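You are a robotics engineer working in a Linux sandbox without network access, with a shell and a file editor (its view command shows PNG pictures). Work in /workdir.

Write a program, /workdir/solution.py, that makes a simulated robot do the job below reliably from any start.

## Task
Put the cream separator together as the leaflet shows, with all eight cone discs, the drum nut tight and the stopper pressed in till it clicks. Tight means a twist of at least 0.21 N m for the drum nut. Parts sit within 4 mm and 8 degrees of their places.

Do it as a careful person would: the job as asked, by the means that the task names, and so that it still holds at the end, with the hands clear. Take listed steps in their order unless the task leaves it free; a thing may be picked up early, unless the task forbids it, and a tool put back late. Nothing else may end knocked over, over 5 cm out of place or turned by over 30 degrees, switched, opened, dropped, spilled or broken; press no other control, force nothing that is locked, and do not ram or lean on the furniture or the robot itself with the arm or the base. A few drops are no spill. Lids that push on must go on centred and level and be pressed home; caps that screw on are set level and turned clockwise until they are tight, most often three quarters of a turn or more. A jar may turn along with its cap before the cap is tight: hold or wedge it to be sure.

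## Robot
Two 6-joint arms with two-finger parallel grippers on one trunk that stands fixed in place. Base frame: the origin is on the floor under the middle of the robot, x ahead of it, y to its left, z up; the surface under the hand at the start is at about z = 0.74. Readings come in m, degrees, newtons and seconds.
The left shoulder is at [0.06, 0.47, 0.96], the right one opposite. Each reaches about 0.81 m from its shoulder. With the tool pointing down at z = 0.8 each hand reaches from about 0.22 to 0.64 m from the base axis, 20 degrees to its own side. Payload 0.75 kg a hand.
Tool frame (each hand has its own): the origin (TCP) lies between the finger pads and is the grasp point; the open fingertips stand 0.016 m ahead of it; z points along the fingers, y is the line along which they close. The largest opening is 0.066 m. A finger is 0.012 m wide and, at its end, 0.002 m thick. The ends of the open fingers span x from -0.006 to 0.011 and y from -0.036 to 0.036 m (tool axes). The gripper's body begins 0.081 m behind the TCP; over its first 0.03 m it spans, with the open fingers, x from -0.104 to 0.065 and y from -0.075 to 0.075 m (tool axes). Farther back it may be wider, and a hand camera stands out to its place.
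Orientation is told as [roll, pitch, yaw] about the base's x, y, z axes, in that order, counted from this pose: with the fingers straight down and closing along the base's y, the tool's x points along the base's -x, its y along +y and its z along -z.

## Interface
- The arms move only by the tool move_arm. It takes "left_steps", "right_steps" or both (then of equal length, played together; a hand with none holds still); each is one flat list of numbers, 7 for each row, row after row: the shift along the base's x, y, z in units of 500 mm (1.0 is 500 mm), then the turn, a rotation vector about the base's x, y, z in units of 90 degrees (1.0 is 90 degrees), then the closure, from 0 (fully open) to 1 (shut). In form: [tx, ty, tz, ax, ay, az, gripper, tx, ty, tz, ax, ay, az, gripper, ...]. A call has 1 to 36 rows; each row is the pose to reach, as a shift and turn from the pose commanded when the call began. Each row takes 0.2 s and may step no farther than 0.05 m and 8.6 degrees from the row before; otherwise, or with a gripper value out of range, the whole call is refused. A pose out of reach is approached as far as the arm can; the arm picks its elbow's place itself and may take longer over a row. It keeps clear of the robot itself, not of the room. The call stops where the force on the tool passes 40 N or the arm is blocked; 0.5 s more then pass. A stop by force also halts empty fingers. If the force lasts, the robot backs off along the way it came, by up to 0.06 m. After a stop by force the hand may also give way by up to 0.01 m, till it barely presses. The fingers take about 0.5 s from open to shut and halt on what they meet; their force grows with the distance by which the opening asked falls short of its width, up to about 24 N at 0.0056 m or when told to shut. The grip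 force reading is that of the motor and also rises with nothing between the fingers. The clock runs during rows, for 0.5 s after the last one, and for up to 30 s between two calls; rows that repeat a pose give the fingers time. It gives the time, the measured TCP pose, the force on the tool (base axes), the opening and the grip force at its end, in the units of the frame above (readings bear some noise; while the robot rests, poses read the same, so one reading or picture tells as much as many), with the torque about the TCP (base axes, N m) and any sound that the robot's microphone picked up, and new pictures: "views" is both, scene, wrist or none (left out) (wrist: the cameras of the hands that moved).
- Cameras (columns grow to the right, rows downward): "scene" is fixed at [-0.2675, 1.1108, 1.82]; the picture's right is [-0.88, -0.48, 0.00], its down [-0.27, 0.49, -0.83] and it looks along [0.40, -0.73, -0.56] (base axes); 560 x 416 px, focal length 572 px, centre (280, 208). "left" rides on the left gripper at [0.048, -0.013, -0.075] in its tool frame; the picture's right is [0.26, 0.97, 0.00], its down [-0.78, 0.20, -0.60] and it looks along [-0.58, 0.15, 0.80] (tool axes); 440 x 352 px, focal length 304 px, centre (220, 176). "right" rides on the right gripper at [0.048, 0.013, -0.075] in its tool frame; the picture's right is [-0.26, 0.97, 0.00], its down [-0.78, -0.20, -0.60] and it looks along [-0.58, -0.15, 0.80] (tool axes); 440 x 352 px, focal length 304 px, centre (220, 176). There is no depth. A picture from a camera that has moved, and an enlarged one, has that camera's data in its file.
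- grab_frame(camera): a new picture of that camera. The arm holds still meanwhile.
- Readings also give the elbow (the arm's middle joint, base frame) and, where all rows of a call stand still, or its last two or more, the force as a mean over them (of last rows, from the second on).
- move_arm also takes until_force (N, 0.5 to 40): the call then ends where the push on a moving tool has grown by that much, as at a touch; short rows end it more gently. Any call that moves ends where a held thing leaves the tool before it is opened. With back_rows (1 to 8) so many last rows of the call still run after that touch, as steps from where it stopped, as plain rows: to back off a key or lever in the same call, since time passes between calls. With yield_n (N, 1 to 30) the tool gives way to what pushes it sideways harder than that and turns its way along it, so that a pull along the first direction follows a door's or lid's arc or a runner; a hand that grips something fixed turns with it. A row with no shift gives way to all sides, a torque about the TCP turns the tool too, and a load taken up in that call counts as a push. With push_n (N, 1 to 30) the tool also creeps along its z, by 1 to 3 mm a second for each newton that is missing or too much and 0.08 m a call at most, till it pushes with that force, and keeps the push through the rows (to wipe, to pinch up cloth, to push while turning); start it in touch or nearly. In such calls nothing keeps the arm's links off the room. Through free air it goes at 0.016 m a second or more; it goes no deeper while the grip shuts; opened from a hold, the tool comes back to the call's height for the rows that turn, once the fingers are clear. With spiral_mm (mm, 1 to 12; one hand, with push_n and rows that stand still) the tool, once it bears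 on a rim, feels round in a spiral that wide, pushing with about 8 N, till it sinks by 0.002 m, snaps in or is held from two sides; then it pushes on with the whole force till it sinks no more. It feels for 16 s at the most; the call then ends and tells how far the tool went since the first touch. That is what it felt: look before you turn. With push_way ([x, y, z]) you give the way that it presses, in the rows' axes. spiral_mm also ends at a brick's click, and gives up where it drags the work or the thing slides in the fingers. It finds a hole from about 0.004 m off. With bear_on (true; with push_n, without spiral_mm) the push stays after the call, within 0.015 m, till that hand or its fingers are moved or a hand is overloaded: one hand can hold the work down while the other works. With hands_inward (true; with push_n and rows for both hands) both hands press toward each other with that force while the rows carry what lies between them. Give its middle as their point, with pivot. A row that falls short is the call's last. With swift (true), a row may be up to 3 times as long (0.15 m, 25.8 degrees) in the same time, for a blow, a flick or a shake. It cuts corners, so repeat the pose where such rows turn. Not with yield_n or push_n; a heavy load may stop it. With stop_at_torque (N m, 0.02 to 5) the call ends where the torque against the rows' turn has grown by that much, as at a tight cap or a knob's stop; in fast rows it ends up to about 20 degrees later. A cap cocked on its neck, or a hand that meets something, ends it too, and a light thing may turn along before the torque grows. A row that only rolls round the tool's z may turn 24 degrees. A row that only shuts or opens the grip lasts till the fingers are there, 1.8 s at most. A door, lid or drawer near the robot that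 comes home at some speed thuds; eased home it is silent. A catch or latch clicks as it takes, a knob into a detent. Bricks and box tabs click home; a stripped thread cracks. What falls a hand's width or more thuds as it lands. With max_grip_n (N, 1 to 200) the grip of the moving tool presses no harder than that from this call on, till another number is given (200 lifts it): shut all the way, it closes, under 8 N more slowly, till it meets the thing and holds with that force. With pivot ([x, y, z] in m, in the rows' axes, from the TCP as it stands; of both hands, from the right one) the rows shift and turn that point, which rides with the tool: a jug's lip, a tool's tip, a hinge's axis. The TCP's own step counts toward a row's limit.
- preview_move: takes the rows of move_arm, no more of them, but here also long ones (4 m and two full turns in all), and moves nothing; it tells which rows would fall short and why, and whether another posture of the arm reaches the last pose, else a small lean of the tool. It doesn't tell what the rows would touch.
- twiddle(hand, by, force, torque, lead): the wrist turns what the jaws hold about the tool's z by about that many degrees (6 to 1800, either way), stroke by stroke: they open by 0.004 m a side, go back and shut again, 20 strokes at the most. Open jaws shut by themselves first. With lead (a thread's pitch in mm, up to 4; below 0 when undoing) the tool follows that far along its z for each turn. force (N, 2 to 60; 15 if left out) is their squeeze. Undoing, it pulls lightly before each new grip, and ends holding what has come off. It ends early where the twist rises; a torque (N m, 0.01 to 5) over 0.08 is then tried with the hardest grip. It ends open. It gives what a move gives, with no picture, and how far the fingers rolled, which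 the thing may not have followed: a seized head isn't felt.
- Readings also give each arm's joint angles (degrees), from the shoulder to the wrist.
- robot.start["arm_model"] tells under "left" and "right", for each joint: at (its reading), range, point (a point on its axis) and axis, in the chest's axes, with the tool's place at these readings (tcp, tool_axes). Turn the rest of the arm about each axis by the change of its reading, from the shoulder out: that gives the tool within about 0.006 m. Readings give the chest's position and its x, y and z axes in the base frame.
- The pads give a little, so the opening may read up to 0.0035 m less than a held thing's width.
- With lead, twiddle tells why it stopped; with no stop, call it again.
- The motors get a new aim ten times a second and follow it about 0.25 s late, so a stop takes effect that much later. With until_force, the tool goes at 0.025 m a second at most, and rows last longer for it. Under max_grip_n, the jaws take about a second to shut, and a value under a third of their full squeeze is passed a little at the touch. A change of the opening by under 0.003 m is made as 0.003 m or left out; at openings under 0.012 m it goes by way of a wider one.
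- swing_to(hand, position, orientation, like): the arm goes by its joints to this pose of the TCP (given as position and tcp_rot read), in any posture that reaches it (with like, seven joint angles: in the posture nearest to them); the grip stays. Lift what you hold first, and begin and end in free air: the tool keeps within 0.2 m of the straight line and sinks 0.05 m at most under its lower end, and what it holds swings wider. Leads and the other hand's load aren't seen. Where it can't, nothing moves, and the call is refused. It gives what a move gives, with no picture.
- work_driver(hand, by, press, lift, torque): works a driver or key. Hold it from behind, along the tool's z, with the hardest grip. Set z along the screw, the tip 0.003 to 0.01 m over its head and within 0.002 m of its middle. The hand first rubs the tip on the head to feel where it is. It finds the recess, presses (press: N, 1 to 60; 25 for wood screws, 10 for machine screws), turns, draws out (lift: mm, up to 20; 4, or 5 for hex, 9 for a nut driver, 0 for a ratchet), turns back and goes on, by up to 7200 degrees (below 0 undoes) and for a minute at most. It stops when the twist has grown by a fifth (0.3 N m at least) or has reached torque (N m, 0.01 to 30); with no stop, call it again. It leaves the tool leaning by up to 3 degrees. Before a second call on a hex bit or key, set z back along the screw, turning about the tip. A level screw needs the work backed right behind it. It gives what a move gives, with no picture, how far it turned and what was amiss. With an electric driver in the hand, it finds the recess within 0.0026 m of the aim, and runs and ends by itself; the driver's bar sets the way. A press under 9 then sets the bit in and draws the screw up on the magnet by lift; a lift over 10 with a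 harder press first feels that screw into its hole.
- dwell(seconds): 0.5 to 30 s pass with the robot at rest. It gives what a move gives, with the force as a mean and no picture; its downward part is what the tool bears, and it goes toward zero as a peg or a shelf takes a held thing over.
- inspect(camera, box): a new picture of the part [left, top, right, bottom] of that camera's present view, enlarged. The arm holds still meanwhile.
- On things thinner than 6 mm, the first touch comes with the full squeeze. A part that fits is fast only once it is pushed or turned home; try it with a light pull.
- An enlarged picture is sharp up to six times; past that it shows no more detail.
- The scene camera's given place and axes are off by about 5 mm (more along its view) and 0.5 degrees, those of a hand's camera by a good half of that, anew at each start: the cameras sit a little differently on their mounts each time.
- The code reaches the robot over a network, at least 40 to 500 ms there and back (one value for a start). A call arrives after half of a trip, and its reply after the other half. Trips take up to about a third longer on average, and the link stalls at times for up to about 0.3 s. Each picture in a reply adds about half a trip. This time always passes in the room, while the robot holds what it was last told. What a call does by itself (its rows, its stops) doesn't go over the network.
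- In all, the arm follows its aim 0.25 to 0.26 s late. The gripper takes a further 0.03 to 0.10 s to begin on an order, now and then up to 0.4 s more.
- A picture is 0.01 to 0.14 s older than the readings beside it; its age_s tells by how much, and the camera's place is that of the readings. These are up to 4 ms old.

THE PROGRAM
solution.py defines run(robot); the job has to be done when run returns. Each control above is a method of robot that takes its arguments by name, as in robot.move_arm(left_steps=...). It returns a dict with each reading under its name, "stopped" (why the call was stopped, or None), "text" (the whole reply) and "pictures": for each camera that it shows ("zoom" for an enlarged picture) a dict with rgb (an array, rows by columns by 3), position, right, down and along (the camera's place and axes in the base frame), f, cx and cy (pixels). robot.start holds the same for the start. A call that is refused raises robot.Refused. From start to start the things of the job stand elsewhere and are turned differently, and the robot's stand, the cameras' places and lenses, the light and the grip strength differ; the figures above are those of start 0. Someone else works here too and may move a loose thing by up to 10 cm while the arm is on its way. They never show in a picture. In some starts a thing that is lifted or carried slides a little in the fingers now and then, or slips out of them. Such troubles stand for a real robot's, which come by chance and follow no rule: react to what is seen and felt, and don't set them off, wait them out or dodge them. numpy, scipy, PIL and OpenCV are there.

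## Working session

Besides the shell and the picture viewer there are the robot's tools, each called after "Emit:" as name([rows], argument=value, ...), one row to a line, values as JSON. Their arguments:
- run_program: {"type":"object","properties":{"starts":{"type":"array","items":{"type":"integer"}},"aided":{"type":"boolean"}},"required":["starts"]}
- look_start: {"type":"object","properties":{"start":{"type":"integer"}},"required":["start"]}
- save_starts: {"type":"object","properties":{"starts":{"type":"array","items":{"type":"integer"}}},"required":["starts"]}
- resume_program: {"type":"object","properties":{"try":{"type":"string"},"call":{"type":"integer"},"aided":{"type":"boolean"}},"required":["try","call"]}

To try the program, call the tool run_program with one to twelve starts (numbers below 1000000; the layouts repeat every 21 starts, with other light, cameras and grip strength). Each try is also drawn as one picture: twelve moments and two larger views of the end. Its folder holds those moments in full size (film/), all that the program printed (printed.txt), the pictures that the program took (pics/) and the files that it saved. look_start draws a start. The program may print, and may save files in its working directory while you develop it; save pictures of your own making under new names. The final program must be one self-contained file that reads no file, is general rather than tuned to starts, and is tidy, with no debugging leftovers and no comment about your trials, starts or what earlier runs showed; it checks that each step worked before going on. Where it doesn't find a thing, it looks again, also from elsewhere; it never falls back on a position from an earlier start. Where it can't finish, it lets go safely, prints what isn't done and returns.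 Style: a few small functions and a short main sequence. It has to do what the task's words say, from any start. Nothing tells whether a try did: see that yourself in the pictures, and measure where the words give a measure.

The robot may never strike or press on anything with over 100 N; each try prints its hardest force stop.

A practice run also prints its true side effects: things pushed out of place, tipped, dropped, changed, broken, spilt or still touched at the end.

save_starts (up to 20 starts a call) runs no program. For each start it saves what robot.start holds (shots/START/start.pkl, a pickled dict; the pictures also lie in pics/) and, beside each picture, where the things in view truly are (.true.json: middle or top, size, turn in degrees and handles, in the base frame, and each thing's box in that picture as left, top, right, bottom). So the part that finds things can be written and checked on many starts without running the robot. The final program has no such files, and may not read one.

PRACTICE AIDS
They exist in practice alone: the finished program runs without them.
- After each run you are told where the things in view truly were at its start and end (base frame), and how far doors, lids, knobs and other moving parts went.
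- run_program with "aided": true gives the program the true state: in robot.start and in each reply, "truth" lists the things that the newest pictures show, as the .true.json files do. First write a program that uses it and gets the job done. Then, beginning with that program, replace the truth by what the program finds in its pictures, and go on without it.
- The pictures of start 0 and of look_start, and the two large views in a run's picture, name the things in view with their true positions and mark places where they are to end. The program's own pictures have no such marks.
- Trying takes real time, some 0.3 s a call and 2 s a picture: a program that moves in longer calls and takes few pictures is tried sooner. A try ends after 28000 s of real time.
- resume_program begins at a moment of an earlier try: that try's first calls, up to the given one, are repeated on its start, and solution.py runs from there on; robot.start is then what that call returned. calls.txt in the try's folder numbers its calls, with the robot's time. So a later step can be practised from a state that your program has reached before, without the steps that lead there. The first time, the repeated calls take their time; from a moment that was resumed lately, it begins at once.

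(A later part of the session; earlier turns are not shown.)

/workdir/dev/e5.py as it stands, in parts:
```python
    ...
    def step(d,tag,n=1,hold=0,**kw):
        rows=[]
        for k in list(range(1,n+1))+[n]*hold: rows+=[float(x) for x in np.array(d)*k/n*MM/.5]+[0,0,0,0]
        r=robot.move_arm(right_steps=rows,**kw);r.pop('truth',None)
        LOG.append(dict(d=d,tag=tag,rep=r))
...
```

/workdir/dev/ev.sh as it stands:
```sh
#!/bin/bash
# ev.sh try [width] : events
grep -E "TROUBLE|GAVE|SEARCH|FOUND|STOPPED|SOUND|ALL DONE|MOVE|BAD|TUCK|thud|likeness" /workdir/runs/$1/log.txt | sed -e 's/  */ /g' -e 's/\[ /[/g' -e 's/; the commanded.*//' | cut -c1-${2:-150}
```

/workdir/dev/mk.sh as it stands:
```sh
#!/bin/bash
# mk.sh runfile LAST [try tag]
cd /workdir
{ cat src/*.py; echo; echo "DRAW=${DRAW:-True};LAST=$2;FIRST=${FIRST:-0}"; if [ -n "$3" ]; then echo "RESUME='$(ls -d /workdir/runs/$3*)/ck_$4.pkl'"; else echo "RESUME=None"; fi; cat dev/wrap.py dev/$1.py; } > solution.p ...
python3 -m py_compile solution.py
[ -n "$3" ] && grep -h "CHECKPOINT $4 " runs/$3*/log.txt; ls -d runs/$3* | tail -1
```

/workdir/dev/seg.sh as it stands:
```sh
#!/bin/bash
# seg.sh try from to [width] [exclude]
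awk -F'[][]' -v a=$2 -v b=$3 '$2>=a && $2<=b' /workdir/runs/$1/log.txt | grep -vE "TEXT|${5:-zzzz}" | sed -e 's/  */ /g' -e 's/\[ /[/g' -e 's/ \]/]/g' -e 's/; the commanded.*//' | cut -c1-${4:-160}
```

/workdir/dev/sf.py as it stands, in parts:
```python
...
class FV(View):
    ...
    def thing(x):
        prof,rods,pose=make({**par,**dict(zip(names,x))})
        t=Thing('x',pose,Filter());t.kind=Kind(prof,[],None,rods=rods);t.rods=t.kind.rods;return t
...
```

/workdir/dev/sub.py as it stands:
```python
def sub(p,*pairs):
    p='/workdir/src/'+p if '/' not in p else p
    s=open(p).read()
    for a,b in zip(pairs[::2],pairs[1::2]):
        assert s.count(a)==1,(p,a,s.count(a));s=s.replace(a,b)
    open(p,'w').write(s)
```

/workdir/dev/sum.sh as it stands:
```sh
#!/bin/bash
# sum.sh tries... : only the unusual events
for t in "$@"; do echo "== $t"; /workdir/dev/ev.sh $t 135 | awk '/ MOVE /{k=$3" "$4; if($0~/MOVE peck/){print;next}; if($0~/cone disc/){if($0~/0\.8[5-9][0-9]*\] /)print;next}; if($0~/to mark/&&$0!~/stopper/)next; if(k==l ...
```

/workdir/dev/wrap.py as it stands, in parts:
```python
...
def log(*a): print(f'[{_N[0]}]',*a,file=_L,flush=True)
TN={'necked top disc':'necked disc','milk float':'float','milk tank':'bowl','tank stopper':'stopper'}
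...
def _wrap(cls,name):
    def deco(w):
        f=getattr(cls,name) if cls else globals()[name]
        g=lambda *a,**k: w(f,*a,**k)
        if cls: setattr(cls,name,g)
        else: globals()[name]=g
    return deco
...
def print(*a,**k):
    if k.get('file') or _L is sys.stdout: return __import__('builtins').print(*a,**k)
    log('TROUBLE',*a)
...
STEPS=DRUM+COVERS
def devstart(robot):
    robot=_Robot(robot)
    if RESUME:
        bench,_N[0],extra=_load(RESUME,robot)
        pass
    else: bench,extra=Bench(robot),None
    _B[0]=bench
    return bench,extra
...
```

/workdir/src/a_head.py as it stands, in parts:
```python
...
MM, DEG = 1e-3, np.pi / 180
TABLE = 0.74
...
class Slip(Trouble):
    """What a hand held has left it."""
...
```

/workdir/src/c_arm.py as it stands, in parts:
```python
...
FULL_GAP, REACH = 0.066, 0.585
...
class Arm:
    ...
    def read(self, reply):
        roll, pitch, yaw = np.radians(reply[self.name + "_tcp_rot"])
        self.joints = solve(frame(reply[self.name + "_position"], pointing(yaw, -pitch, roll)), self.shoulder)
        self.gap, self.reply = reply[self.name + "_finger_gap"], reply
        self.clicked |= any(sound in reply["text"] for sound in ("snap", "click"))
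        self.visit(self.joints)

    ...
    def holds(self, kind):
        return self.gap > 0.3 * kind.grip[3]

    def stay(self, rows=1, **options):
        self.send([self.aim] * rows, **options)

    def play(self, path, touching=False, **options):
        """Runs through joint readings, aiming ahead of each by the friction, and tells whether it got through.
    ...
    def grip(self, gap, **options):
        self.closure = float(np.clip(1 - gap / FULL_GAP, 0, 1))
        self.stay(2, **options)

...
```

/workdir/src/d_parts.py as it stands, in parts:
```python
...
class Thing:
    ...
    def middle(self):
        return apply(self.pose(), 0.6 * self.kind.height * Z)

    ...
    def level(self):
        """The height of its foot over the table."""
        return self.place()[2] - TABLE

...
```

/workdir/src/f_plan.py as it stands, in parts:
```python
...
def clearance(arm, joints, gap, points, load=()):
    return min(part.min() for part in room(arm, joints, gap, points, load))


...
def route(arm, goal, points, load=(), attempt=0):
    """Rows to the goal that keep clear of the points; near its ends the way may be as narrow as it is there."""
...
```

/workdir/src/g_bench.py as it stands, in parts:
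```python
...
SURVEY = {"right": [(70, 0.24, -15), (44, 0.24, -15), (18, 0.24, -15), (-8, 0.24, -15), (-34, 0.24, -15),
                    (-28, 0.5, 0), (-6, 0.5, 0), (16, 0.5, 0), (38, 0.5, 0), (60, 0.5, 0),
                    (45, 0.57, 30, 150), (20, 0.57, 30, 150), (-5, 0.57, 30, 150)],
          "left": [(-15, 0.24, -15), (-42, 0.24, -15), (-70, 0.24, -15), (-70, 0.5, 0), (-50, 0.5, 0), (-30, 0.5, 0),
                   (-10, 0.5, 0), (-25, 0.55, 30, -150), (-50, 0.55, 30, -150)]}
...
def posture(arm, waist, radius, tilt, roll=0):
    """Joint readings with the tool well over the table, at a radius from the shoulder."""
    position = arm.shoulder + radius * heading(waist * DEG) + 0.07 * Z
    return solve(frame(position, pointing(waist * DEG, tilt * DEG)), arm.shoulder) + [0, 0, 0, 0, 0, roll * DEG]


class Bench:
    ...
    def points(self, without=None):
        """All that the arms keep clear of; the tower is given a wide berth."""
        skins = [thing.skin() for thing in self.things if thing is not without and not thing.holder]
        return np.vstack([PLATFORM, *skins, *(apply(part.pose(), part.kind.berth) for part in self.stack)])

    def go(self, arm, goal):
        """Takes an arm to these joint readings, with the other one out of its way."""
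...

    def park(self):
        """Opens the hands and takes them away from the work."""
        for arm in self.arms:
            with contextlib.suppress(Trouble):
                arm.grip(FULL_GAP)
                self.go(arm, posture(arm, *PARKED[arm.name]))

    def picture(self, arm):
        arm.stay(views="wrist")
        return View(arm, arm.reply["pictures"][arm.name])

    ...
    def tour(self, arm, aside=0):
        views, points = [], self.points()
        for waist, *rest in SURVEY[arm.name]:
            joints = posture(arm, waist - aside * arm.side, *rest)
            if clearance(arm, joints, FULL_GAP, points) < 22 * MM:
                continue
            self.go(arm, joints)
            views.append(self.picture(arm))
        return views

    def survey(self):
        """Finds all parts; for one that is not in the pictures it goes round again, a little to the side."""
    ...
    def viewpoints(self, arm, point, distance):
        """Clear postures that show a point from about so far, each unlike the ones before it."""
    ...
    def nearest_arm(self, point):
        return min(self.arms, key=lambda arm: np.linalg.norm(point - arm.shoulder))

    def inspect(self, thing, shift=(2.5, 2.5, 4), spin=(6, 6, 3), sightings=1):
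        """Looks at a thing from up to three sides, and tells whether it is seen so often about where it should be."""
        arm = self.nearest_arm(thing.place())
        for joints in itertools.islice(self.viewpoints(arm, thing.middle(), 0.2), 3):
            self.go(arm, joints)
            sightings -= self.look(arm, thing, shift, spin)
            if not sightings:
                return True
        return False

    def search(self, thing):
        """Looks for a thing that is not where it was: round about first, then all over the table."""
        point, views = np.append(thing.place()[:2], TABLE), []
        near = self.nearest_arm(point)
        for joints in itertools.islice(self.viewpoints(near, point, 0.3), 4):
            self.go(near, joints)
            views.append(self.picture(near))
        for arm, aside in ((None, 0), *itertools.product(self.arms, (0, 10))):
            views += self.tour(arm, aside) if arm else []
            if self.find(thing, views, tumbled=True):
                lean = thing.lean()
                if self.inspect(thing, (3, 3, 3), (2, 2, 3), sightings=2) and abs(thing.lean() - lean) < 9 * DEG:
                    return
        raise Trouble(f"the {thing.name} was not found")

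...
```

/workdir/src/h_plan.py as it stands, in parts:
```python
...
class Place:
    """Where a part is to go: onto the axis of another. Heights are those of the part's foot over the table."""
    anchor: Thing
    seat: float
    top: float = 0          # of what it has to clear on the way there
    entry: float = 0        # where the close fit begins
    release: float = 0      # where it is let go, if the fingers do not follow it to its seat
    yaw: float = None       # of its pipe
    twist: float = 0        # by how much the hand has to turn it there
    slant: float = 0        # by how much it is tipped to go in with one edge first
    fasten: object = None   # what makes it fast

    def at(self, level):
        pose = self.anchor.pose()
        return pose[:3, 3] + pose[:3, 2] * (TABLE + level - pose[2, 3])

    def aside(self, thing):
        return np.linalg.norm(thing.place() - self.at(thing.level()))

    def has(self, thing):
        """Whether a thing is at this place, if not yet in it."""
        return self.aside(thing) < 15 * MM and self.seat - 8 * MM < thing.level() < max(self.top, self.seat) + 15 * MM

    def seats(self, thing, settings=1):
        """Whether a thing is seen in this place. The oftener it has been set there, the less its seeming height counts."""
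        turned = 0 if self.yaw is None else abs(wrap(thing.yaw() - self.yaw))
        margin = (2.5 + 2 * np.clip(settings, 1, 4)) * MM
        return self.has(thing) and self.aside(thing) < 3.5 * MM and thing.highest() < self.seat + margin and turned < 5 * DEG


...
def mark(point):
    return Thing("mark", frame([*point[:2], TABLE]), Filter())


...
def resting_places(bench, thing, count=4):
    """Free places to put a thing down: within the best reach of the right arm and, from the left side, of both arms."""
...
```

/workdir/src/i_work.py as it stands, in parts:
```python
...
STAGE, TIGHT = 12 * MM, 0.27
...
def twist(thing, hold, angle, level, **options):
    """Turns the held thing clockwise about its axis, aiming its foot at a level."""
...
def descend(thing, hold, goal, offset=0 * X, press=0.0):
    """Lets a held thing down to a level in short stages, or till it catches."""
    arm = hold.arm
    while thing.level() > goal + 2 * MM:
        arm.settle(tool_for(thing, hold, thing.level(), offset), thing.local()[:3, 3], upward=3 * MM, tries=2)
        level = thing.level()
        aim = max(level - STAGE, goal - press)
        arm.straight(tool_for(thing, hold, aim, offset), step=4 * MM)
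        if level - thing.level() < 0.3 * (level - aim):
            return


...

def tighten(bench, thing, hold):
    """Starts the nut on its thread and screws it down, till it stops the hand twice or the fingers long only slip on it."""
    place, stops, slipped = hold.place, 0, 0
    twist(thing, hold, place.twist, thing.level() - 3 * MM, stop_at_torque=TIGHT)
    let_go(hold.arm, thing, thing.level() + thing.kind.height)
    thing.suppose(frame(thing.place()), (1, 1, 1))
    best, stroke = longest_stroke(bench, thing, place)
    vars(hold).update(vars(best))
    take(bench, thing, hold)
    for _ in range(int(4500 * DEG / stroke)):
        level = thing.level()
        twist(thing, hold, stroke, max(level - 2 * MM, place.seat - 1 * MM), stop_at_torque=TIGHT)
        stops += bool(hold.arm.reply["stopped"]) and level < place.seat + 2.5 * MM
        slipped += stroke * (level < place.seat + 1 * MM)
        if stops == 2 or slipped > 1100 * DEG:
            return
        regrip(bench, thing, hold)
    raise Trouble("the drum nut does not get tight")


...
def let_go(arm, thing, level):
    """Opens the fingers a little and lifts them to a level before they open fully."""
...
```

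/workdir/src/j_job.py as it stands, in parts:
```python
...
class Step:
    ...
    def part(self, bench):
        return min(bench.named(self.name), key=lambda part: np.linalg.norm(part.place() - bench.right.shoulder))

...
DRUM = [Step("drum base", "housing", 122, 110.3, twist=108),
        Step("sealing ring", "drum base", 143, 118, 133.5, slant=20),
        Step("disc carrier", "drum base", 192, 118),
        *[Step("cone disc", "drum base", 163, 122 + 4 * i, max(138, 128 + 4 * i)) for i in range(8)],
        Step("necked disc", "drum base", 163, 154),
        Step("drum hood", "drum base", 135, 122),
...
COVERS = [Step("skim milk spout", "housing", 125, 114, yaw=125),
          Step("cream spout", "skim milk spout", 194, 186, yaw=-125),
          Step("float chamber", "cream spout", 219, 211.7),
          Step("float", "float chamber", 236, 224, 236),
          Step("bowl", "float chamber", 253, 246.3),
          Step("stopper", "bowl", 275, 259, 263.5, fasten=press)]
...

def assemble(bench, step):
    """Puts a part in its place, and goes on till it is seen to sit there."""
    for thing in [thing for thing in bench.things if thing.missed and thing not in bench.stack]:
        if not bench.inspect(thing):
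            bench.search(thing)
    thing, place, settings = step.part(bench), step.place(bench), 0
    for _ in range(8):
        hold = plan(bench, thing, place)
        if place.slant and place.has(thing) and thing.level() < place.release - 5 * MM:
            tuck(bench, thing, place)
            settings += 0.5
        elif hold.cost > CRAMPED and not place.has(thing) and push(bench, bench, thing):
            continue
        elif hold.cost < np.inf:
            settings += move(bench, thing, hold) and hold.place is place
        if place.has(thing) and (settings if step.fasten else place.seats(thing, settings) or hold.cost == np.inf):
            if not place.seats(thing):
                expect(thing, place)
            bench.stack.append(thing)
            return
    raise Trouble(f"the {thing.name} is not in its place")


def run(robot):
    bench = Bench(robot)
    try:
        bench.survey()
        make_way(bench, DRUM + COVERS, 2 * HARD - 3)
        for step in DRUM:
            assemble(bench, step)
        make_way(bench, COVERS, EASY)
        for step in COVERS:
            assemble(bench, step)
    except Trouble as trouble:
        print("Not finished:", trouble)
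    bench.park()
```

Emit:
run_program(starts=[73,81,65,69,75,80], aided=true)

```text
start 73: the program ran to its end; ended at 2150 s after 1145 calls; force stops 0; side effects: none; picture: runs/055_start73/film.png
truly, at the start (base frame, m): drum base middle [0.29, -0.007, 0.787], turned -144.0 degrees; sealing ring middle [0.342, -0.119, 0.754], turned -90.0 degrees; disc carrier middle [0.59, 0.064, 0.769], turned 10.0 degrees; cone disc middle [0.288, 0.375, 0.771], turned -94.0 degrees; cone disc middle [0.281, 0.289, 0.771], turned -94.0 degrees; cone disc middle [0.275, 0.204, 0.771], turned -94.0 degrees; cone disc middle [0.268, 0.118, 0.771], turned -94.0 degrees; cone disc middle [0.373, 0.369, 0.771], turned -94.0 degrees; cone disc middle [0.367, 0.283, 0.771], turned -94.0 degrees; cone disc middle [0.361, 0.197, 0.771], turned -94.0 degrees; cone disc middle [0.354, 0.111, 0.771], turned -94.0 degrees; necked top disc middle [0.573, 0.311, 0.759], turned 114.0 degrees; drum hood middle [0.474, 0.282, 0.777], turned -111.0 degrees; skim milk spout middle [0.285, -0.319, 0.779], turned -101.0 degrees; cream spout middle [0.532, -0.284, 0.756], turned -85.0 degrees; float chamber middle [0.414, -0.53, 0.76], turned 134.0 degrees
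truly, at the end (base frame, m): skim milk spout middle [0.452, -0.021, 0.893], turned 125.0 degrees; cream spout middle [0.457, -0.073, 0.942], turned -123.0 degrees; float chamber middle [0.471, -0.05, 0.972], turned -69.0 degrees; milk float middle [0.47, -0.049, 0.973], turned 60.0 degrees; milk tank middle [0.471, -0.051, 1.031], turned -45.0 degrees; tank stopper middle [0.471, -0.051, 1.05], turned -147.0 degrees; drying board middle [0.321, 0.243, 0.762], turned -94.0 degrees

start 81: the program ran to its end; ended at 2160 s after 1198 calls; force stops 0; side effects: none; picture: runs/055_start81/film.png
truly, at the start (base frame, m): drum base middle [0.327, 0.006, 0.787], turned -59.0 degrees; sealing ring middle [0.318, -0.105, 0.754], turned -84.0 degrees; disc carrier middle [0.556, 0.163, 0.769], turned -36.0 degrees; cone disc middle [0.272, 0.404, 0.771], turned -88.0 degrees; cone disc middle [0.275, 0.318, 0.771], turned -88.0 degrees; cone disc middle [0.277, 0.232, 0.771], turned -88.0 degrees; cone disc middle [0.358, 0.406, 0.771], turned -88.0 degrees; cone disc middle [0.36, 0.32, 0.771], turned -88.0 degrees; cone disc middle [0.363, 0.234, 0.771], turned -88.0 degrees; cone disc middle [0.365, 0.148, 0.771], turned -88.0 degrees; necked top disc middle [0.667, -0.089, 0.759], turned 15.0 degrees; drum hood middle [0.465, 0.334, 0.777], turned 6.0 degrees; skim milk spout middle [0.273, -0.261, 0.779], turned -87.0 degrees; cream spout middle [0.528, -0.29, 0.756], turned 108.0 degrees; float chamber middle [0.34, -0.57, 0.76], turned -29.0 degrees; milk float middle [0.455, 0.08, 0.749], turned 65.0 degrees
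truly, at the end (base frame, m): skim milk spout middle [0.452, -0.019, 0.893], turned 125.0 degrees; cream spout middle [0.457, -0.071, 0.942], turned -124.0 degrees; float chamber middle [0.471, -0.049, 0.972], turned -56.0 degrees; milk float middle [0.472, -0.048, 0.973], turned 149.0 degrees; milk tank middle [0.471, -0.05, 1.031], turned 59.0 degrees; tank stopper middle [0.471, -0.05, 1.05], turned -140.0 degrees; drying board middle [0.319, 0.276, 0.762], turned -88.0 degrees

start 65: the program ran to its end; ended at 2353 s after 1358 calls; force stops 0; side effects: none; picture: runs/055_start65/film.png
truly, at the start (base frame, m): drum base middle [0.341, 0.004, 0.787], turned -39.0 degrees; sealing ring middle [0.26, -0.132, 0.754], turned -63.0 degrees; disc carrier middle [0.544, 0.066, 0.769], turned 147.0 degrees; cone disc middle [0.28, 0.397, 0.771], turned -94.0 degrees; cone disc middle [0.275, 0.311, 0.771], turned -94.0 degrees; cone disc middle [0.269, 0.225, 0.771], turned -94.0 degrees; cone disc middle [0.263, 0.139, 0.771], turned -94.0 degrees; cone disc middle [0.366, 0.391, 0.771], turned -94.0 degrees; cone disc middle [0.36, 0.305, 0.771], turned -94.0 degrees; cone disc middle [0.355, 0.219, 0.771], turned -94.0 degrees; cone disc middle [0.349, 0.134, 0.771], turned -94.0 degrees; necked top disc middle [0.501, 0.335, 0.759], turned 169.0 degrees; drum hood middle [0.478, 0.207, 0.777], turned 137.0 degrees; skim milk spout middle [0.285, -0.318, 0.779], turned -97.0 degrees; cream spout middle [0.476, -0.224, 0.756], turned -102.0 degrees; float chamber middle [0.449, -0.445, 0.76], turned 170.0 degrees
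truly, at the end (base frame, m): skim milk spout middle [0.453, -0.02, 0.893], turned 124.0 degrees; cream spout middle [0.458, -0.072, 0.942], turned -126.0 degrees; float chamber middle [0.474, -0.051, 0.972], turned -92.0 degrees; milk float middle [0.473, -0.051, 0.973], turned -43.0 degrees; milk tank middle [0.473, -0.051, 1.031], turned -85.0 degrees; tank stopper middle [0.473, -0.051, 1.05], turned -143.0 degrees; drying board middle [0.314, 0.265, 0.762], turned -94.0 degrees

start 69: the program ran to its end; ended at 2482 s after 1220 calls; force stops 0; side effects: none; picture: runs/055_start69/film.png
truly, at the start (base frame, m): drum base middle [0.326, -0.103, 0.787], turned -84.0 degrees; sealing ring middle [0.333, -0.22, 0.754], turned -104.0 degrees; disc carrier middle [0.588, -0.086, 0.769], turned 115.0 degrees; cone disc middle [0.247, 0.266, 0.771], turned -89.0 degrees; cone disc middle [0.248, 0.18, 0.771], turned -89.0 degrees; cone disc middle [0.249, 0.094, 0.771], turned -89.0 degrees; cone disc middle [0.251, 0.008, 0.771], turned -89.0 degrees; cone disc middle [0.333, 0.267, 0.771], turned -89.0 degrees; cone disc middle [0.334, 0.181, 0.771], turned -89.0 degrees; cone disc middle [0.335, 0.095, 0.771], turned -89.0 degrees; cone disc middle [0.337, 0.009, 0.771], turned -89.0 degrees; necked top disc middle [0.495, -0.014, 0.759], turned -1.0 degrees; drum hood middle [0.44, 0.189, 0.777], turned 71.0 degrees; skim milk spout middle [0.289, -0.422, 0.779], turned -66.0 degrees; cream spout middle [0.449, -0.359, 0.756], turned -88.0 degrees; float chamber middle [0.469, -0.621, 0.76], turned 59.0 degrees
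truly, at the end (base frame, m): skim milk spout middle [0.452, -0.12, 0.893], turned 124.0 degrees; cream spout middle [0.457, -0.171, 0.942], turned -125.0 degrees; float chamber middle [0.472, -0.148, 0.972], turned 100.0 degrees; milk float middle [0.472, -0.148, 0.973], turned 35.0 degrees; milk tank middle [0.473, -0.149, 1.031], turned 24.0 degrees; tank stopper middle [0.473, -0.149, 1.05], turned -54.0 degrees; stopper holder middle [0.564, -0.387, 0.757], turned -105.0 degrees

start 75: the program ran to its end; ended at 2476 s after 1262 calls; force stops 0; side effects: none; picture: runs/055_start75/film.png
truly, at the start (base frame, m): drum base middle [0.307, -0.152, 0.787], turned -101.0 degrees; sealing ring middle [0.372, -0.262, 0.754], turned -94.0 degrees; disc carrier middle [0.611, 0.086, 0.769], turned 126.0 degrees; cone disc middle [0.318, 0.236, 0.771], turned -88.0 degrees; cone disc middle [0.32, 0.15, 0.771], turned -88.0 degrees; cone disc middle [0.323, 0.064, 0.771], turned -88.0 degrees; cone disc middle [0.326, -0.022, 0.771], turned -88.0 degrees; cone disc middle [0.404, 0.238, 0.771], turned -88.0 degrees; cone disc middle [0.406, 0.152, 0.771], turned -88.0 degrees; cone disc middle [0.409, 0.066, 0.771], turned -88.0 degrees; cone disc middle [0.412, -0.02, 0.771], turned -88.0 degrees; necked top disc middle [0.55, -0.043, 0.759], turned -141.0 degrees; drum hood middle [0.524, 0.258, 0.777], turned -7.0 degrees; skim milk spout middle [0.338, -0.447, 0.779], turned -87.0 degrees; cream spout middle [0.494, -0.407, 0.756], turned -74.0 degrees; float chamber middle [0.38, -0.634, 0.76], turned 147.0 degrees
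truly, at the end (base frame, m): drum hood middle [0.524, -0.2, 0.899], turned -175.0 degrees; skim milk spout middle [0.501, -0.171, 0.893], turned 126.0 degrees; cream spout middle [0.508, -0.222, 0.942], turned -126.0 degrees; float chamber middle [0.524, -0.2, 0.972], turned -118.0 degrees; milk tank middle [0.524, -0.2, 1.031], turned 136.0 degrees; tank stopper middle [0.524, -0.2, 1.05], turned 66.0 degrees

start 80: the program ran to its end; ended at 2743 s after 1475 calls; force stops 0; side effects: none; picture: runs/055_start80/film.png
truly, at the start (base frame, m): drum base middle [0.393, -0.16, 0.787], turned -34.0 degrees; sealing ring middle [0.37, -0.283, 0.754], turned -83.0 degrees; disc carrier middle [0.625, 0.035, 0.769], turned -107.0 degrees; cone disc middle [0.304, 0.263, 0.771], turned -87.0 degrees; cone disc middle [0.308, 0.177, 0.771], turned -87.0 degrees; cone disc middle [0.312, 0.091, 0.771], turned -87.0 degrees; cone disc middle [0.316, 0.005, 0.771], turned -87.0 degrees; cone disc middle [0.39, 0.267, 0.771], turned -87.0 degrees; cone disc middle [0.394, 0.181, 0.771], turned -87.0 degrees; cone disc middle [0.398, 0.095, 0.771], turned -87.0 degrees; cone disc middle [0.401, 0.009, 0.771], turned -87.0 degrees; necked top disc middle [0.688, -0.141, 0.759], turned -91.0 degrees; drum hood middle [0.538, 0.197, 0.777], turned -85.0 degrees; skim milk spout middle [0.328, -0.436, 0.779], turned -79.0 degrees; cream spout middle [0.513, -0.416, 0.756], turned -59.0 degrees; float chamber middle [0.402, -0.627, 0.76], turned 28.0 degrees
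truly, at the end (base frame, m): skim milk spout middle [0.502, -0.169, 0.893], turned 125.0 degrees; cream spout middle [0.51, -0.221, 0.942], turned -122.0 degrees; float chamber middle [0.524, -0.198, 0.972], turned 88.0 degrees; milk float middle [0.525, -0.198, 0.973], turned 132.0 degrees; milk tank middle [0.524, -0.199, 1.031], turned -24.0 degrees; tank stopper middle [0.524, -0.199, 1.05], turned -74.0 degrees; seal rest middle [0.37, -0.284, 0.746], turned 7.0 degrees
```

```bash
cd /workdir; cat src/*.py > /tmp/final_candidate1.py; dev/sum.sh $(cd runs; ls -d 055*) | grep -v "torque grew"
```

```text
== 055_start65
[734] MOVE drum nut [0.63, -0.144, 0.74] right cost 8.1 tilt 30 side 1 az 348 84 to drum base [0.47, -0.046]
[924] STOPPED stopped in row 18 (right hand): the held thing left the tool
[924] TROUBLE the right arm stopped in row 18 (right hand): the held thing left the tool
[930] MOVED False drum nut rel [-0.6 0. 198. ] lean [0.3 0.5] yaw -101 aside 0.3 over 0.7
[930] MOVE drum nut [0.469, -0.045, 0.938] right cost 0.8 tilt 20 side 1 az 84 84 to drum base [0.469, -0.046]
[970] STOPPED stopped in row 3 (right hand): the held thing left the tool
[970] TROUBLE the right arm stopped in row 3 (right hand): the held thing left the tool
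[976] MOVED False drum nut rel [0.1 0. 197.1] lean [0. -0.] yaw -16 aside 0.5 over -0.4
[976] MOVE drum nut [0.47, -0.045, 0.937] right cost 0.9 tilt 20 side 1 az 84 84 to drum base [0.469, -0.045]
[1013] STOPPED stopped in row 15 (right hand): the held thing left the tool
[1013] TROUBLE the right arm stopped in row 15 (right hand): the held thing left the tool
[1019] MOVED False drum nut rel [-0.9 -0.3 198.2] lean [0.3 -0.1] yaw -82 aside 0.6 over 0.8
[1019] MOVE drum nut [0.469, -0.046, 0.938] right cost 0.8 tilt 20 side 1 az 84 84 to drum base [0.469, -0.045]
[1330] MOVE peck 263.0
[1346] SOUND snap
[1353] ALL DONE
== 055_start69
[46] MOVE stopper [0.566, -0.384, 0.744] right cost 6.4 tilt 20 side 1 az 24 36 to mark [0.57, -0.099]
[85] MOVED laydown [0.321, -0.691, 0.75] [6. -56.8]
[206] look r free BAD sup 0.39/384 ch [0. 0. 0. 0. 0. 0.] sealing ring rel [-0.3 0.2 118. ] lean [0. 0.] | bowl:0.48/130/0
[1193] MOVE peck 263.1
[1209] SOUND snap
[1216] ALL DONE
== 055_start73
[672] MOVE drum nut [0.581, -0.017, 0.74] left cost 51.5 tilt 55 side 1 az 300 0 to drum base [0.471, -0.045]
[835] STOPPED stopped in row 19 (right hand): the held thing left the tool
[835] TROUBLE the right arm stopped in row 19 (right hand): the held thing left the tool
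[841] MOVED False drum nut rel [-0.6 0.8 197.7] lean [-0.9 0. ] yaw -113 aside 0.8 over 0.4
[841] MOVE drum nut [0.47, -0.044, 0.938] right cost 1.2 tilt 20 side 1 az 84 84 to drum base [0.471, -0.045]
[1116] MOVE peck 264.1
[1133] SOUND snap
[1140] ALL DONE
== 055_start75
[46] MOVE stopper [0.677, -0.377, 0.744] right cost 63.1 tilt 38 side 1 az 324 48 to mark [0.713, -0.172]
[86] MOVED laydown [0.495, -0.698, 0.75] [-28.6 -49.5]
[90] MOVE stopper [0.524, -0.647, 0.746] right cost 12.6 tilt -55 side 1 az 48 168 to mark [0.683, -0.127]
[124] MOVED laydown [0.497, -0.699, 0.75] [-17.7 -54.4]
[235] look l free BAD sup 0.00/496 ch [-0. 0. 0. 0. -0. 0.] disc carrier rel [88.8 285.9 0.5] lean [0. -0.] | 
[235] TROUBLE the disc carrier is not where it was
[240] look l free BAD sup 0.06/631 ch [0. 0. 0. 0. 0. 0.] disc carrier rel [88.8 285.9 0.4] lean [0. 0.] | 
[242] look l free BAD sup 0.08/629 ch [0. 0. 0. 0. 0. 0.] disc carrier rel [88.8 285.9 0.4] lean [0. 0.] | 
[244] look l free BAD sup 0.00/691 ch [0. 0. 0. 0. 0. 0.] disc carrier rel [88.8 285.9 0.4] lean [0. 0.] | 
[244] SEARCH disc carrier [0.614, 0.081, 0.74]
[256] FOUND disc carrier [0.628, 0.174, 0.742]
[256] MOVED False disc carrier rel [103.4 378.7 1.5] lean [-0.1 -0.1] yaw 1 aside 433.2 over 1.6
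[850] MOVE drum nut [0.632, -0.061, 0.739] right cost 5.4 tilt 45 side 1 az 12 12 to drum base [0.526, -0.205]
[1235] MOVE peck 263.2
[1251] SOUND snap
[1258] ALL DONE
== 055_start80
[46] MOVE stopper [0.717, -0.377, 0.744] right cost 20.6 tilt 45 side 1 az 48 36 to mark [0.705, -0.168]
[89] MOVED laydown [0.287, -0.19, 0.75] [38.2 -42.5]
[93] MOVE stopper [0.245, -0.147, 0.747] right cost 7.7 tilt 45 side 1 az 300 36 to mark [0.687, -0.115]
[134] MOVED laydown [0.287, -0.19, 0.75] [38.2 -42.5]
[228] look l free BAD sup 0.14/395 ch [0. -0. -0. -0. 0. 0.] disc carrier rel [101. 235.3 0. ] lean [0.1 -0.1] | 
[228] TROUBLE the disc carrier is not where it was
[233] look l free BAD sup 0.10/641 ch [0. 0. 0. 0. 0. 0.] disc carrier rel [101. 235.3 0. ] lean [0. 0.] | 
[235] look l free BAD sup 0.06/710 ch [0. 0. 0. 0. 0. 0.] disc carrier rel [101. 235.3 0. ] lean [0. 0.] | 
[237] look l free BAD sup 0.11/652 ch [0. 0. 0. 0. 0. 0.] disc carrier rel [101.2 235.2 0. ] lean [0. 0.] | nut:0.47/106/0
[237] SEARCH disc carrier [0.627, 0.033, 0.74]
[250] FOUND disc carrier [0.686, 0.021, 0.74]
[250] MOVED False disc carrier rel [160.1 223.4 -0.1] lean [-0.5 -0.8] yaw 0 aside 355.7 over 0.3
[250] MOVE stopper [0.247, -0.146, 0.743] right cost 12.9 tilt 50 side 1 az 312 24 to mark [0.713, -0.009]
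[293] MOVED laydown [0.353, -0.175, 0.75] [-38.2 42.5]
[298] look l free BAD sup 0.09/660 ch [0. 0. 0. 0. 0. 0.] disc carrier rel [111.9 277. -0.1] lean [-0.5 -0.8] | 
[300] look l free BAD sup 0.07/570 ch [0. 0. 0. 0. 0. 0.] disc carrier rel [111.9 277. -0.1] lean [-0.5 -0.8] | 
[302] MOVE stopper [0.395, -0.221, 0.748] left cost 6.4 tilt 45 side 1 az 132 336 to mark [0.712, 0.046]
[357] MOVED laydown [0.491, 0.054, 0.75] [-52.2 -23.2]
[453] MOVE disc carrier [0.524, -0.202, 0.864] right cost 1.7 tilt 10 side 1 az 36 36 to drum base [0.526, -0.202]
[904] MOVE necked disc [0.643, -0.05, 0.739] right cost 6.6 tilt 55 side 1 az 12 312 to drum base [0.526, -0.202]
[1402] MOVE stopper [0.547, 0.079, 0.746] right cost 5.4 tilt -55 side 1 az 12 168 to bowl [0.528, -0.201]
[1446] MOVE peck 265.5
[1463] SOUND snap
[1470] ALL DONE
== 055_start81
[563] MOVE necked disc [0.665, -0.083, 0.74] right cost 5.1 tilt 45 side 1 az 36 12 to drum base [0.471, -0.046]
[873] look r free BAD sup 0.05/848 ch [0. 0. 0. 0. 0. 0.] skim milk spout rel [-199.2 -177.6 -0. ] lean [-0. 0.3] | 
[873] TROUBLE the skim milk spout is not where it was
[878] look r free BAD sup 0.04/1539 ch [0. 0. 0. 0. 0. 0.] skim milk spout rel [-199.2 -177.6 -0. ] lean [0. 0.] | 
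[880] look r free BAD sup 0.05/1557 ch [0. 0. 0. 0. 0. 0.] skim milk spout rel [-199.2 -177.6 -0. ] lean [0. 0.] | hous:0.46/
[882] look r free BAD sup 0.05/1444 ch [0. 0. 0. 0. 0. 0.] skim milk spout rel [-199.2 -177.6 -0. ] lean [0. 0.] | 
[882] SEARCH skim milk spout [0.271, -0.224, 0.74]
[894] FOUND skim milk spout [0.293, -0.303, 0.74]
[894] MOVED False skim milk spout rel [-176.9 -257. -0. ] lean [0.1 -0. ] yaw -85 aside 312.0 over -113.9
[894] MOVE skim milk spout [0.293, -0.303, 0.74] right cost 0.6 tilt -20 side -1 az 60 276 to housing [0.47, -0.046]
[1149] MOVE peck 274.8
[1170] MOVE peck 264.4
[1186] SOUND snap
[1193] ALL DONE
```

```bash
cd /workdir; cat dev/nut.sh; dev/seg.sh 055_start65 890 1062 140 'settle|straight| go |truth|likeness|look|grip [1-9]' | cut -c1-125
```

```text
#!/bin/bash
# nut.sh try : compact nut log
awk '/STEP 13/,/STEP 14/' runs/$1*/log.txt | grep -E "look|twist az|grip 0.0|TROUBLE|STOPPED|MOVE|truth" | sed -e 's/drum nut //' -e 's/  */ /g' -e 's/\[ /[/g' -e 's/ \]/]/g' -e 's/; the commanded.*//' | cut -c1-${2:-150}
[891] grip 0.0 -> 30.8 32.5 moved [-0.1 -0.2 -0.1]
[892] twist az -12 got -12 foot 199.0 F [-9.0, -14.2, -0.3] M [0.03, 0.04, 0.11]
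[902] grip 0.0 -> 31.2 33.1 moved [-0.4 -0.3 0.1]
[903] twist az -12 got -12 foot 199.0 F [-7.2, -11.5, 0.1] M [0.31, 0.0, 0.18]
[914] grip 0.0 -> 29.6 32.8 moved [0.1 -0.1 0.4]
[915] twist az -12 got -11 foot 198.8 F [-9.5, -13.6, 0.3] M [-0.05, -0.07, 0.15]
[923] grip 0.0 -> 30.8 33.1 moved [0.5 -0.3 -0.5]
[924] STOPPED stopped in row 18 (right hand): the held thing left the tool
[924] TROUBLE the right arm stopped in row 18 (right hand): the held thing left the tool
[930] MOVED False drum nut rel [-0.6 0. 198.] lean [0.3 0.5] yaw -101 aside 0.3 over 0.7
[930] MOVE drum nut [0.469, -0.045, 0.938] right cost 0.8 tilt 20 side 1 az 84 84 to drum base [0.469, -0.046]
[944] grip 0.0 -> 30.4 33.3 moved [0.2 -0.2 0.1]
[951] STOPPED stopped in row 4 (right hand): the torque grew by the amount asked
[951] twist az 12 got 70 foot 198.2 F [-12.9, -10.5, -0.3] M [0.01, -0.16, -0.09]
[969] grip 0.0 -> 29.6 33.1 moved [0.7 0.6 0.4]
[970] STOPPED stopped in row 3 (right hand): the held thing left the tool
[970] TROUBLE the right arm stopped in row 3 (right hand): the held thing left the tool
[976] MOVED False drum nut rel [0.1 0. 197.1] lean [0. -0.] yaw -16 aside 0.5 over -0.4
[976] MOVE drum nut [0.47, -0.045, 0.937] right cost 0.9 tilt 20 side 1 az 84 84 to drum base [0.469, -0.045]
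[987] grip 0.0 -> 30.4 33.0 moved [-0. -0.3 1.2]
[995] STOPPED stopped in row 5 (right hand): the torque grew by the amount asked
[995] twist az 12 got 67 foot 198.3 F [-11.9, -11.1, 0.0] M [-0.03, -0.14, -0.07]
[1012] grip 0.0 -> 29.6 32.5 moved [0.7 -0.7 -0.5]
[1013] STOPPED stopped in row 15 (right hand): the held thing left the tool
[1013] TROUBLE the right arm stopped in row 15 (right hand): the held thing left the tool
[1019] MOVED False drum nut rel [-0.9 -0.3 198.2] lean [0.3 -0.1] yaw -82 aside 0.6 over 0.8
[1019] MOVE drum nut [0.469, -0.046, 0.938] right cost 0.8 tilt 20 side 1 az 84 84 to drum base [0.469, -0.045]
[1029] grip 0.0 -> 30.8 32.9 moved [0.6 1.1 0.1]
[1040] STOPPED stopped in row 4 (right hand): the torque grew by the amount asked
[1040] twist az 12 got 68 foot 198.2 F [-11.9, -9.0, -4.9] M [0.03, -0.21, -0.08]
[1058] grip 0.0 -> 29.6 33.2 moved [-0.2 0.1 0.3]
[1059] STOPPED stopped in row 3 (right hand): the torque grew by the amount asked
[1059] twist az -12 got 102 foot 198.5 F [-13.1, -9.1, 0.7] M [-0.12, -0.07, -0.05]
```

```bash
cd /workdir; for x in "037_start4 730" "037_start4 1480" "037_start4 1521" "038_start0 152" "047_start27 56" "051_start70 1479"; do set -- $x; echo "== $x"; dev/seg.sh $1 $(($2-4)) $(($2+1)) 130 'settle|truth|likeness' | cut -c1-130; done; ls dev/r*.py | while read f; do echo "$f: $(head -c 300 $f | tr '\n' ' ' | cut -c1-200)"; done | tail -9
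```

```text
== 037_start4 730
[729] grip 0.0 -> 36.2 32.4 moved [0.1 0.4 -0.]
[730] STOPPED stopped in row 4 (right hand): the held thing left the tool
[730] TROUBLE the right arm stopped: stopped in row 4 (right hand): the held thing left the tool
== 037_start4 1480
[1477] grip 0.0 -> 5.2 33.4 moved [1. -0.8 0.6]
[1479] look r held sup 0.58/448 ch [-2.4 -14.1 11.6 8.5 -0.2 1.4] bowl rel [123.3 -455.3 9.] lean [7.9 2.2] | 
[1480] STOPPED stopped in row 7 (right hand): the held thing left the tool
[1480] TROUBLE the right arm stopped: stopped in row 7 (right hand): the held thing left the tool
== 037_start4 1521
[1518] grip 0.0 -> 4.6 32.8 moved [1.3 -0. 0.8]
[1520] look r held BAD sup 0.38/270 ch [0. 0. 0. 0. 0. 0.] bowl rel [43.4 -468.8 20.] lean [0.1 -0.2] | 
[1521] STOPPED stopped in row 6 (right hand): the held thing left the tool
[1521] TROUBLE the right arm stopped: stopped in row 6 (right hand): the held thing left the tool
== 038_start0 152
[149] grip 0.0 -> 36.2 23.7 moved [-0.3 0.5 0.2]
[151] look r held sup 0.65/498 ch [2.1 0.6 -3.2 -0.3 0.5 0.2] drum hood rel [13.8 371.9 19.5] lean [0.4 0.5] | 
[152] STOPPED stopped in row 5 (right hand): the held thing left the tool
[152] TROUBLE the right arm stopped: stopped in row 5 (right hand): the held thing left the tool
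== 047_start27 56
[53] straight to z 101.5 err [-0.4 0.1 -0.3] F [0.5, -0.7, 3.4] gap 39.1 
[54] look r free sup 0.88/317 ch [-0.1 0.9 -0.1 0.4 0.1 -1.6] stopper rel [93.7 -235.3 4.] lean [0.1 -0.7] | 
[55] grip 0.0 -> 22.0 33.0 moved [-0.1 0. -0.3]
[56] STOPPED stopped in row 6 (right hand): the held thing left the tool
[56] TROUBLE the right arm stopped: stopped in row 6 (right hand): the held thing left the tool
== 051_start70 1479
[1475] look r free sup 0.50/558 ch [-0.2 0.1 0. 0. 0.2 -0.3] bowl rel [174.6 -431.7 -1.1] lean [0.3 -0.2] | 
[1476] grip 0.0 -> 2.6 33.1 moved [-0. -0.7 -0.1]
[1478] look r held sup 0.52/382 ch [-0.7 3. 15.7 -0.5 0.2 -0.7] bowl rel [174.8 -427.7 -0.8] lean [1.1 -1.] | 
[1479] STOPPED stopped in row 5 (right hand): the held thing left the tool
[1479] TROUBLE the right arm stopped: stopped in row 5 (right hand): the held thing left the tool
[1480] go right [40. 6. 74. -5. 94. -31.] err [-11.2 -26.8 -20.3] 4.8s
[1480] TROUBLE the bowl has slipped out
dev/r2.py: def run(robot):     bench,first=devstart(robot);arm=bench.right     arm.play([arm.joints])     f=Arm.play     def play(a,path,**k):         q,l=a.joints,a.lead;r=f(a,path,**k)         if len(path)==1:
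dev/r3.py: def run(robot):     bench,first=devstart(robot);arm=bench.right;D=[];rng=np.random.default_rng(0)     arm.play([arm.joints])     def raw(path,tag,**k):         o=chain(arm.joints+arm.lead,arm.shoulder
dev/r4.py: def run(robot):     bench,first=devstart(robot);arm=bench.right     step=STEPS[0];housing=bench.stack[0];thing=bench.named(step.name)[0]     hold=plan(bench,thing,frame([*housing.place()[:2],TABLE+.11
dev/r5.py: def run(robot):     bench=Bench(robot);arm=bench.right;views=[]     for stop in [(16,0.5,0),(38,0.5,0),(60,0.5,0),(45,0.57,30,150),(20,0.57,30,150)]:         bench.go(arm,posture(arm,*stop));views.app
dev/r6.py: PECKS=PECKS[:3] def run(robot):     bench,first=devstart(robot)     if first is None:         bench.survey();first=0         for t in bench.things: log(t.name,t.place().round(4).tolist(),round(bearing
dev/r7.py: _po=Step.place def _pl(s,bench):     p=_po(s,bench);p.top=max(p.top,0.209);return p Step.place=_pl def run(robot):     bench,first=devstart(robot)     try:         if first is None:             bench.
dev/r8.py: def run(robot):     bench,first=devstart(robot);robot=bench.right.robot     r,l=bench.right,bench.left     out=[]     def to(arm,pose): arm.play(arm.sweep(arm.joints,solve(pose,arm.shoulder)))     to(
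dev/r9.py: def run(robot):     bench,first=devstart(robot)     try:         bench.survey();checkpoint(bench,0,0)         bowl=bench.named('bowl')[0];bench.inspect(bowl);t=bench.named('stopper')[0]         place=
dev/refit.py: _b=__name__;__name__='x';exec(open('/workdir/dev/dw.py').read());__name__=_b from scipy.optimize import least_squares log=lambda *a:0 def refit(specs,pts,par,use,fixed=(),reaches=(6,4,3,2,2),cones=())
```

```bash
cd /workdir; grep -l "no clear way\|does not get there" runs/05*/log.txt; cat > /tmp/e.py <<'EOF'
exec(open('/workdir/dev/sub.py').read())
sub('h_plan.py','''    fasten: object = None   # what makes it fast
''','''    fasten: object = None   # what makes it fast
    stops: int = 0          # how often it has stopped the hand that turns it there
''')
sub('i_work.py','''def tighten(bench, thing, hold):
    """Starts the nut on its thread and screws it down, till it stops the hand twice or the fingers long only slip on it."""
    place, stops, slipped = hold.place, 0, 0
    twist(thing, hold, place.twist, thing.level() - 3 * MM, stop_at_torque=TIGHT)
    let_go(''','''def screw(thing, hold, angle, level):
    """Turns the nut down towards a level, and tells whether it has by now stopped the hand twice at its seat."""
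    seated = thing.level() < hold.place.seat + 2.5 * MM
    twist(thing, hold, angle, level, stop_at_torque=TIGHT)
    hold.place.stops += seated and bool(hold.arm.reply["stopped"])
    return hold.place.stops >= 2


def tighten(bench, thing, hold):
    """Starts the nut on its thread and screws it down, till it is tight or the fingers long only slip on it."""
    place, slipped = hold.place, 0
    if screw(thing, hold, place.twist, thing.level() - 3 * MM):
        return
    let_go(''','''        level = thing.level()
        twist(thing, hold, stroke, max(level - 2 * MM, place.seat - 1 * MM), stop_at_torque=TIGHT)
        stops += bool(hold.arm.reply["stopped"]) and level < place.seat + 2.5 * MM
        slipped += stroke * (level < place.seat + 1 * MM)
        if stops == 2 or slipped > 1100 * DEG:
''','''        slipped += stroke * (thing.level() < place.seat + 1 * MM)
        if screw(thing, hold, stroke, max(thing.level() - 2 * MM, place.seat - 1 * MM)) or slipped > 1100 * DEG:
''')
sub('g_bench.py','''    def park(self):''','''    def visits(self, arm, postures):
        """Takes an arm to each of these postures in turn, leaving out those that it does not get to."""
        for joints in postures:
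            try:
                self.go(arm, joints)
            except Trouble as trouble:
                print(trouble)
            else:
                yield joints

    def park(self):''','''        views, points = [], self.points()
        for waist, *rest in SURVEY[arm.name]:
            joints = posture(arm, waist - aside * arm.side, *rest)
            if clearance(arm, joints, FULL_GAP, points) < 22 * MM:
                continue
            self.go(arm, joints)
            views.append(self.picture(arm))
        return views
''','''        points, stops = self.points(), [posture(arm, waist - aside * arm.side, *rest) for waist, *rest in SURVEY[arm.name]]
        clear = [joints for joints in stops if clearance(arm, joints, FULL_GAP, points) > 22 * MM]
        return [self.picture(arm) for _ in self.visits(arm, clear)]
''','''        for joints in itertools.islice(self.viewpoints(arm, thing.middle(), 0.2), 3):
            self.go(arm, joints)
''','''        for _ in self.visits(arm, itertools.islice(self.viewpoints(arm, thing.middle(), 0.2), 3)):
''','''        point, views = np.append(thing.place()[:2], TABLE), []
        near = self.nearest_arm(point)
        for joints in itertools.islice(self.viewpoints(near, point, 0.3), 4):
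            self.go(near, joints)
            views.append(self.picture(near))
''','''        point = np.append(thing.place()[:2], TABLE)
        near = self.nearest_arm(point)
        views = [self.picture(near) for _ in self.visits(near, itertools.islice(self.viewpoints(near, point, 0.3), 4))]
''')
sub('j_job.py','''        print("Not finished:", trouble)
''','''        left = (DRUM + COVERS)[len(bench.stack[1:]):]
        print(f"Not finished, since {trouble}. Still to go in: {', '.join(step.name for step in left)}.")
''')
EOF
python3 /tmp/e.py; cat > dev/r15.py <<'EOF'
# full job with drops put in
_tr=travel;_DROPPED={};_RNG=np.random.default_rng(int(time.time()))
def travel(arm,goal,points,load=()):
    held=[t for t in _B[0].things if t.holder is arm]
    if held and held[0].name in DROPS and held[0].name not in _DROPPED:
        t=held[0];_DROPPED[t.name]=1;rows=route(arm,goal,points,load);k=int(_RNG.integers(2,9))
        arm.play(rows[:k]);log(' MOVE drop',t.name,k,t.place().round(3).tolist())
        arm.grip(min(arm.gap+14*MM,FULL_GAP));arm.grip(0)
        if arm.holds(t.kind): arm.grip(FULL_GAP);arm.stay(3);arm.grip(0)
        raise Slip('dropped')
    return _tr(arm,goal,points,load)
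@_wrap(None,'break_off')
def _(f,b,t,*a):
    f(b,t,*a);rep=b.right.robot.move_arm(right_steps=[0,0,0,0,0,0,b.right.closure],views='both')
    for x in rep.get('truth',[]):
        if TN.get(x['name'],x['name'])==t.name and (t.name!='cone disc' or x['tilt']>3 or abs(x['centre'][2]-.771)>.002 and x['centre'][2]<.85): log(' MOVE landed',t.name,x['centre'],'tilt',x['tilt'])
def run(robot):
    bench,first=devstart(robot)
    try:
        bench.survey()
        for i in ORDER:
            log('STEP',i,STEPS[i].name)
            t=STEPS[i].part(bench)
            try:
                for _ in range(5):
                    place=resting_places(bench,t)[0][0] if 0 else Place(mark(t.place()),0) if 0 else None
                    if place is None: break
                assemble(bench,STEPS[i])
            except Trouble as e:
                log('GAVE UP',e)
                if t not in bench.things: bench.things.append(t)
                if t.holder: t.holder=None
                bench.things.remove(t)
                if i in(0,14,15,16,18): break
        log('ALL DONE')
    except Trouble as e: log('GAVE UP',e)
    bench.park()
EOF
sed -i 's/^_tr=travel;/DROPS={"drum base","sealing ring","disc carrier","cone disc","necked disc","drum hood","drum nut"};ORDER=[0,1,2,3,11,12,13]\n_tr=travel;/' dev/r15.py; python3 - <<'EOF'
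s=open('/workdir/dev/r15.py').read()
a=s.index('                for _ in range(5)');b=s.index('                assemble(')
s=s[:a]+s[b:]
s=s.replace("            t=STEPS[i].part(bench)\n","            t=STEPS[i].part(bench)\n            if i==11: STEPS[i].seat=126\n            if i==13: STEPS[i].fasten=None;STEPS[i].twist=0;STEPS[i].seat=203\n")
open('/workdir/dev/r15.py','w').write(s)
EOF
dev/mk.sh r15 20
```

```text
runs/055_start81
```

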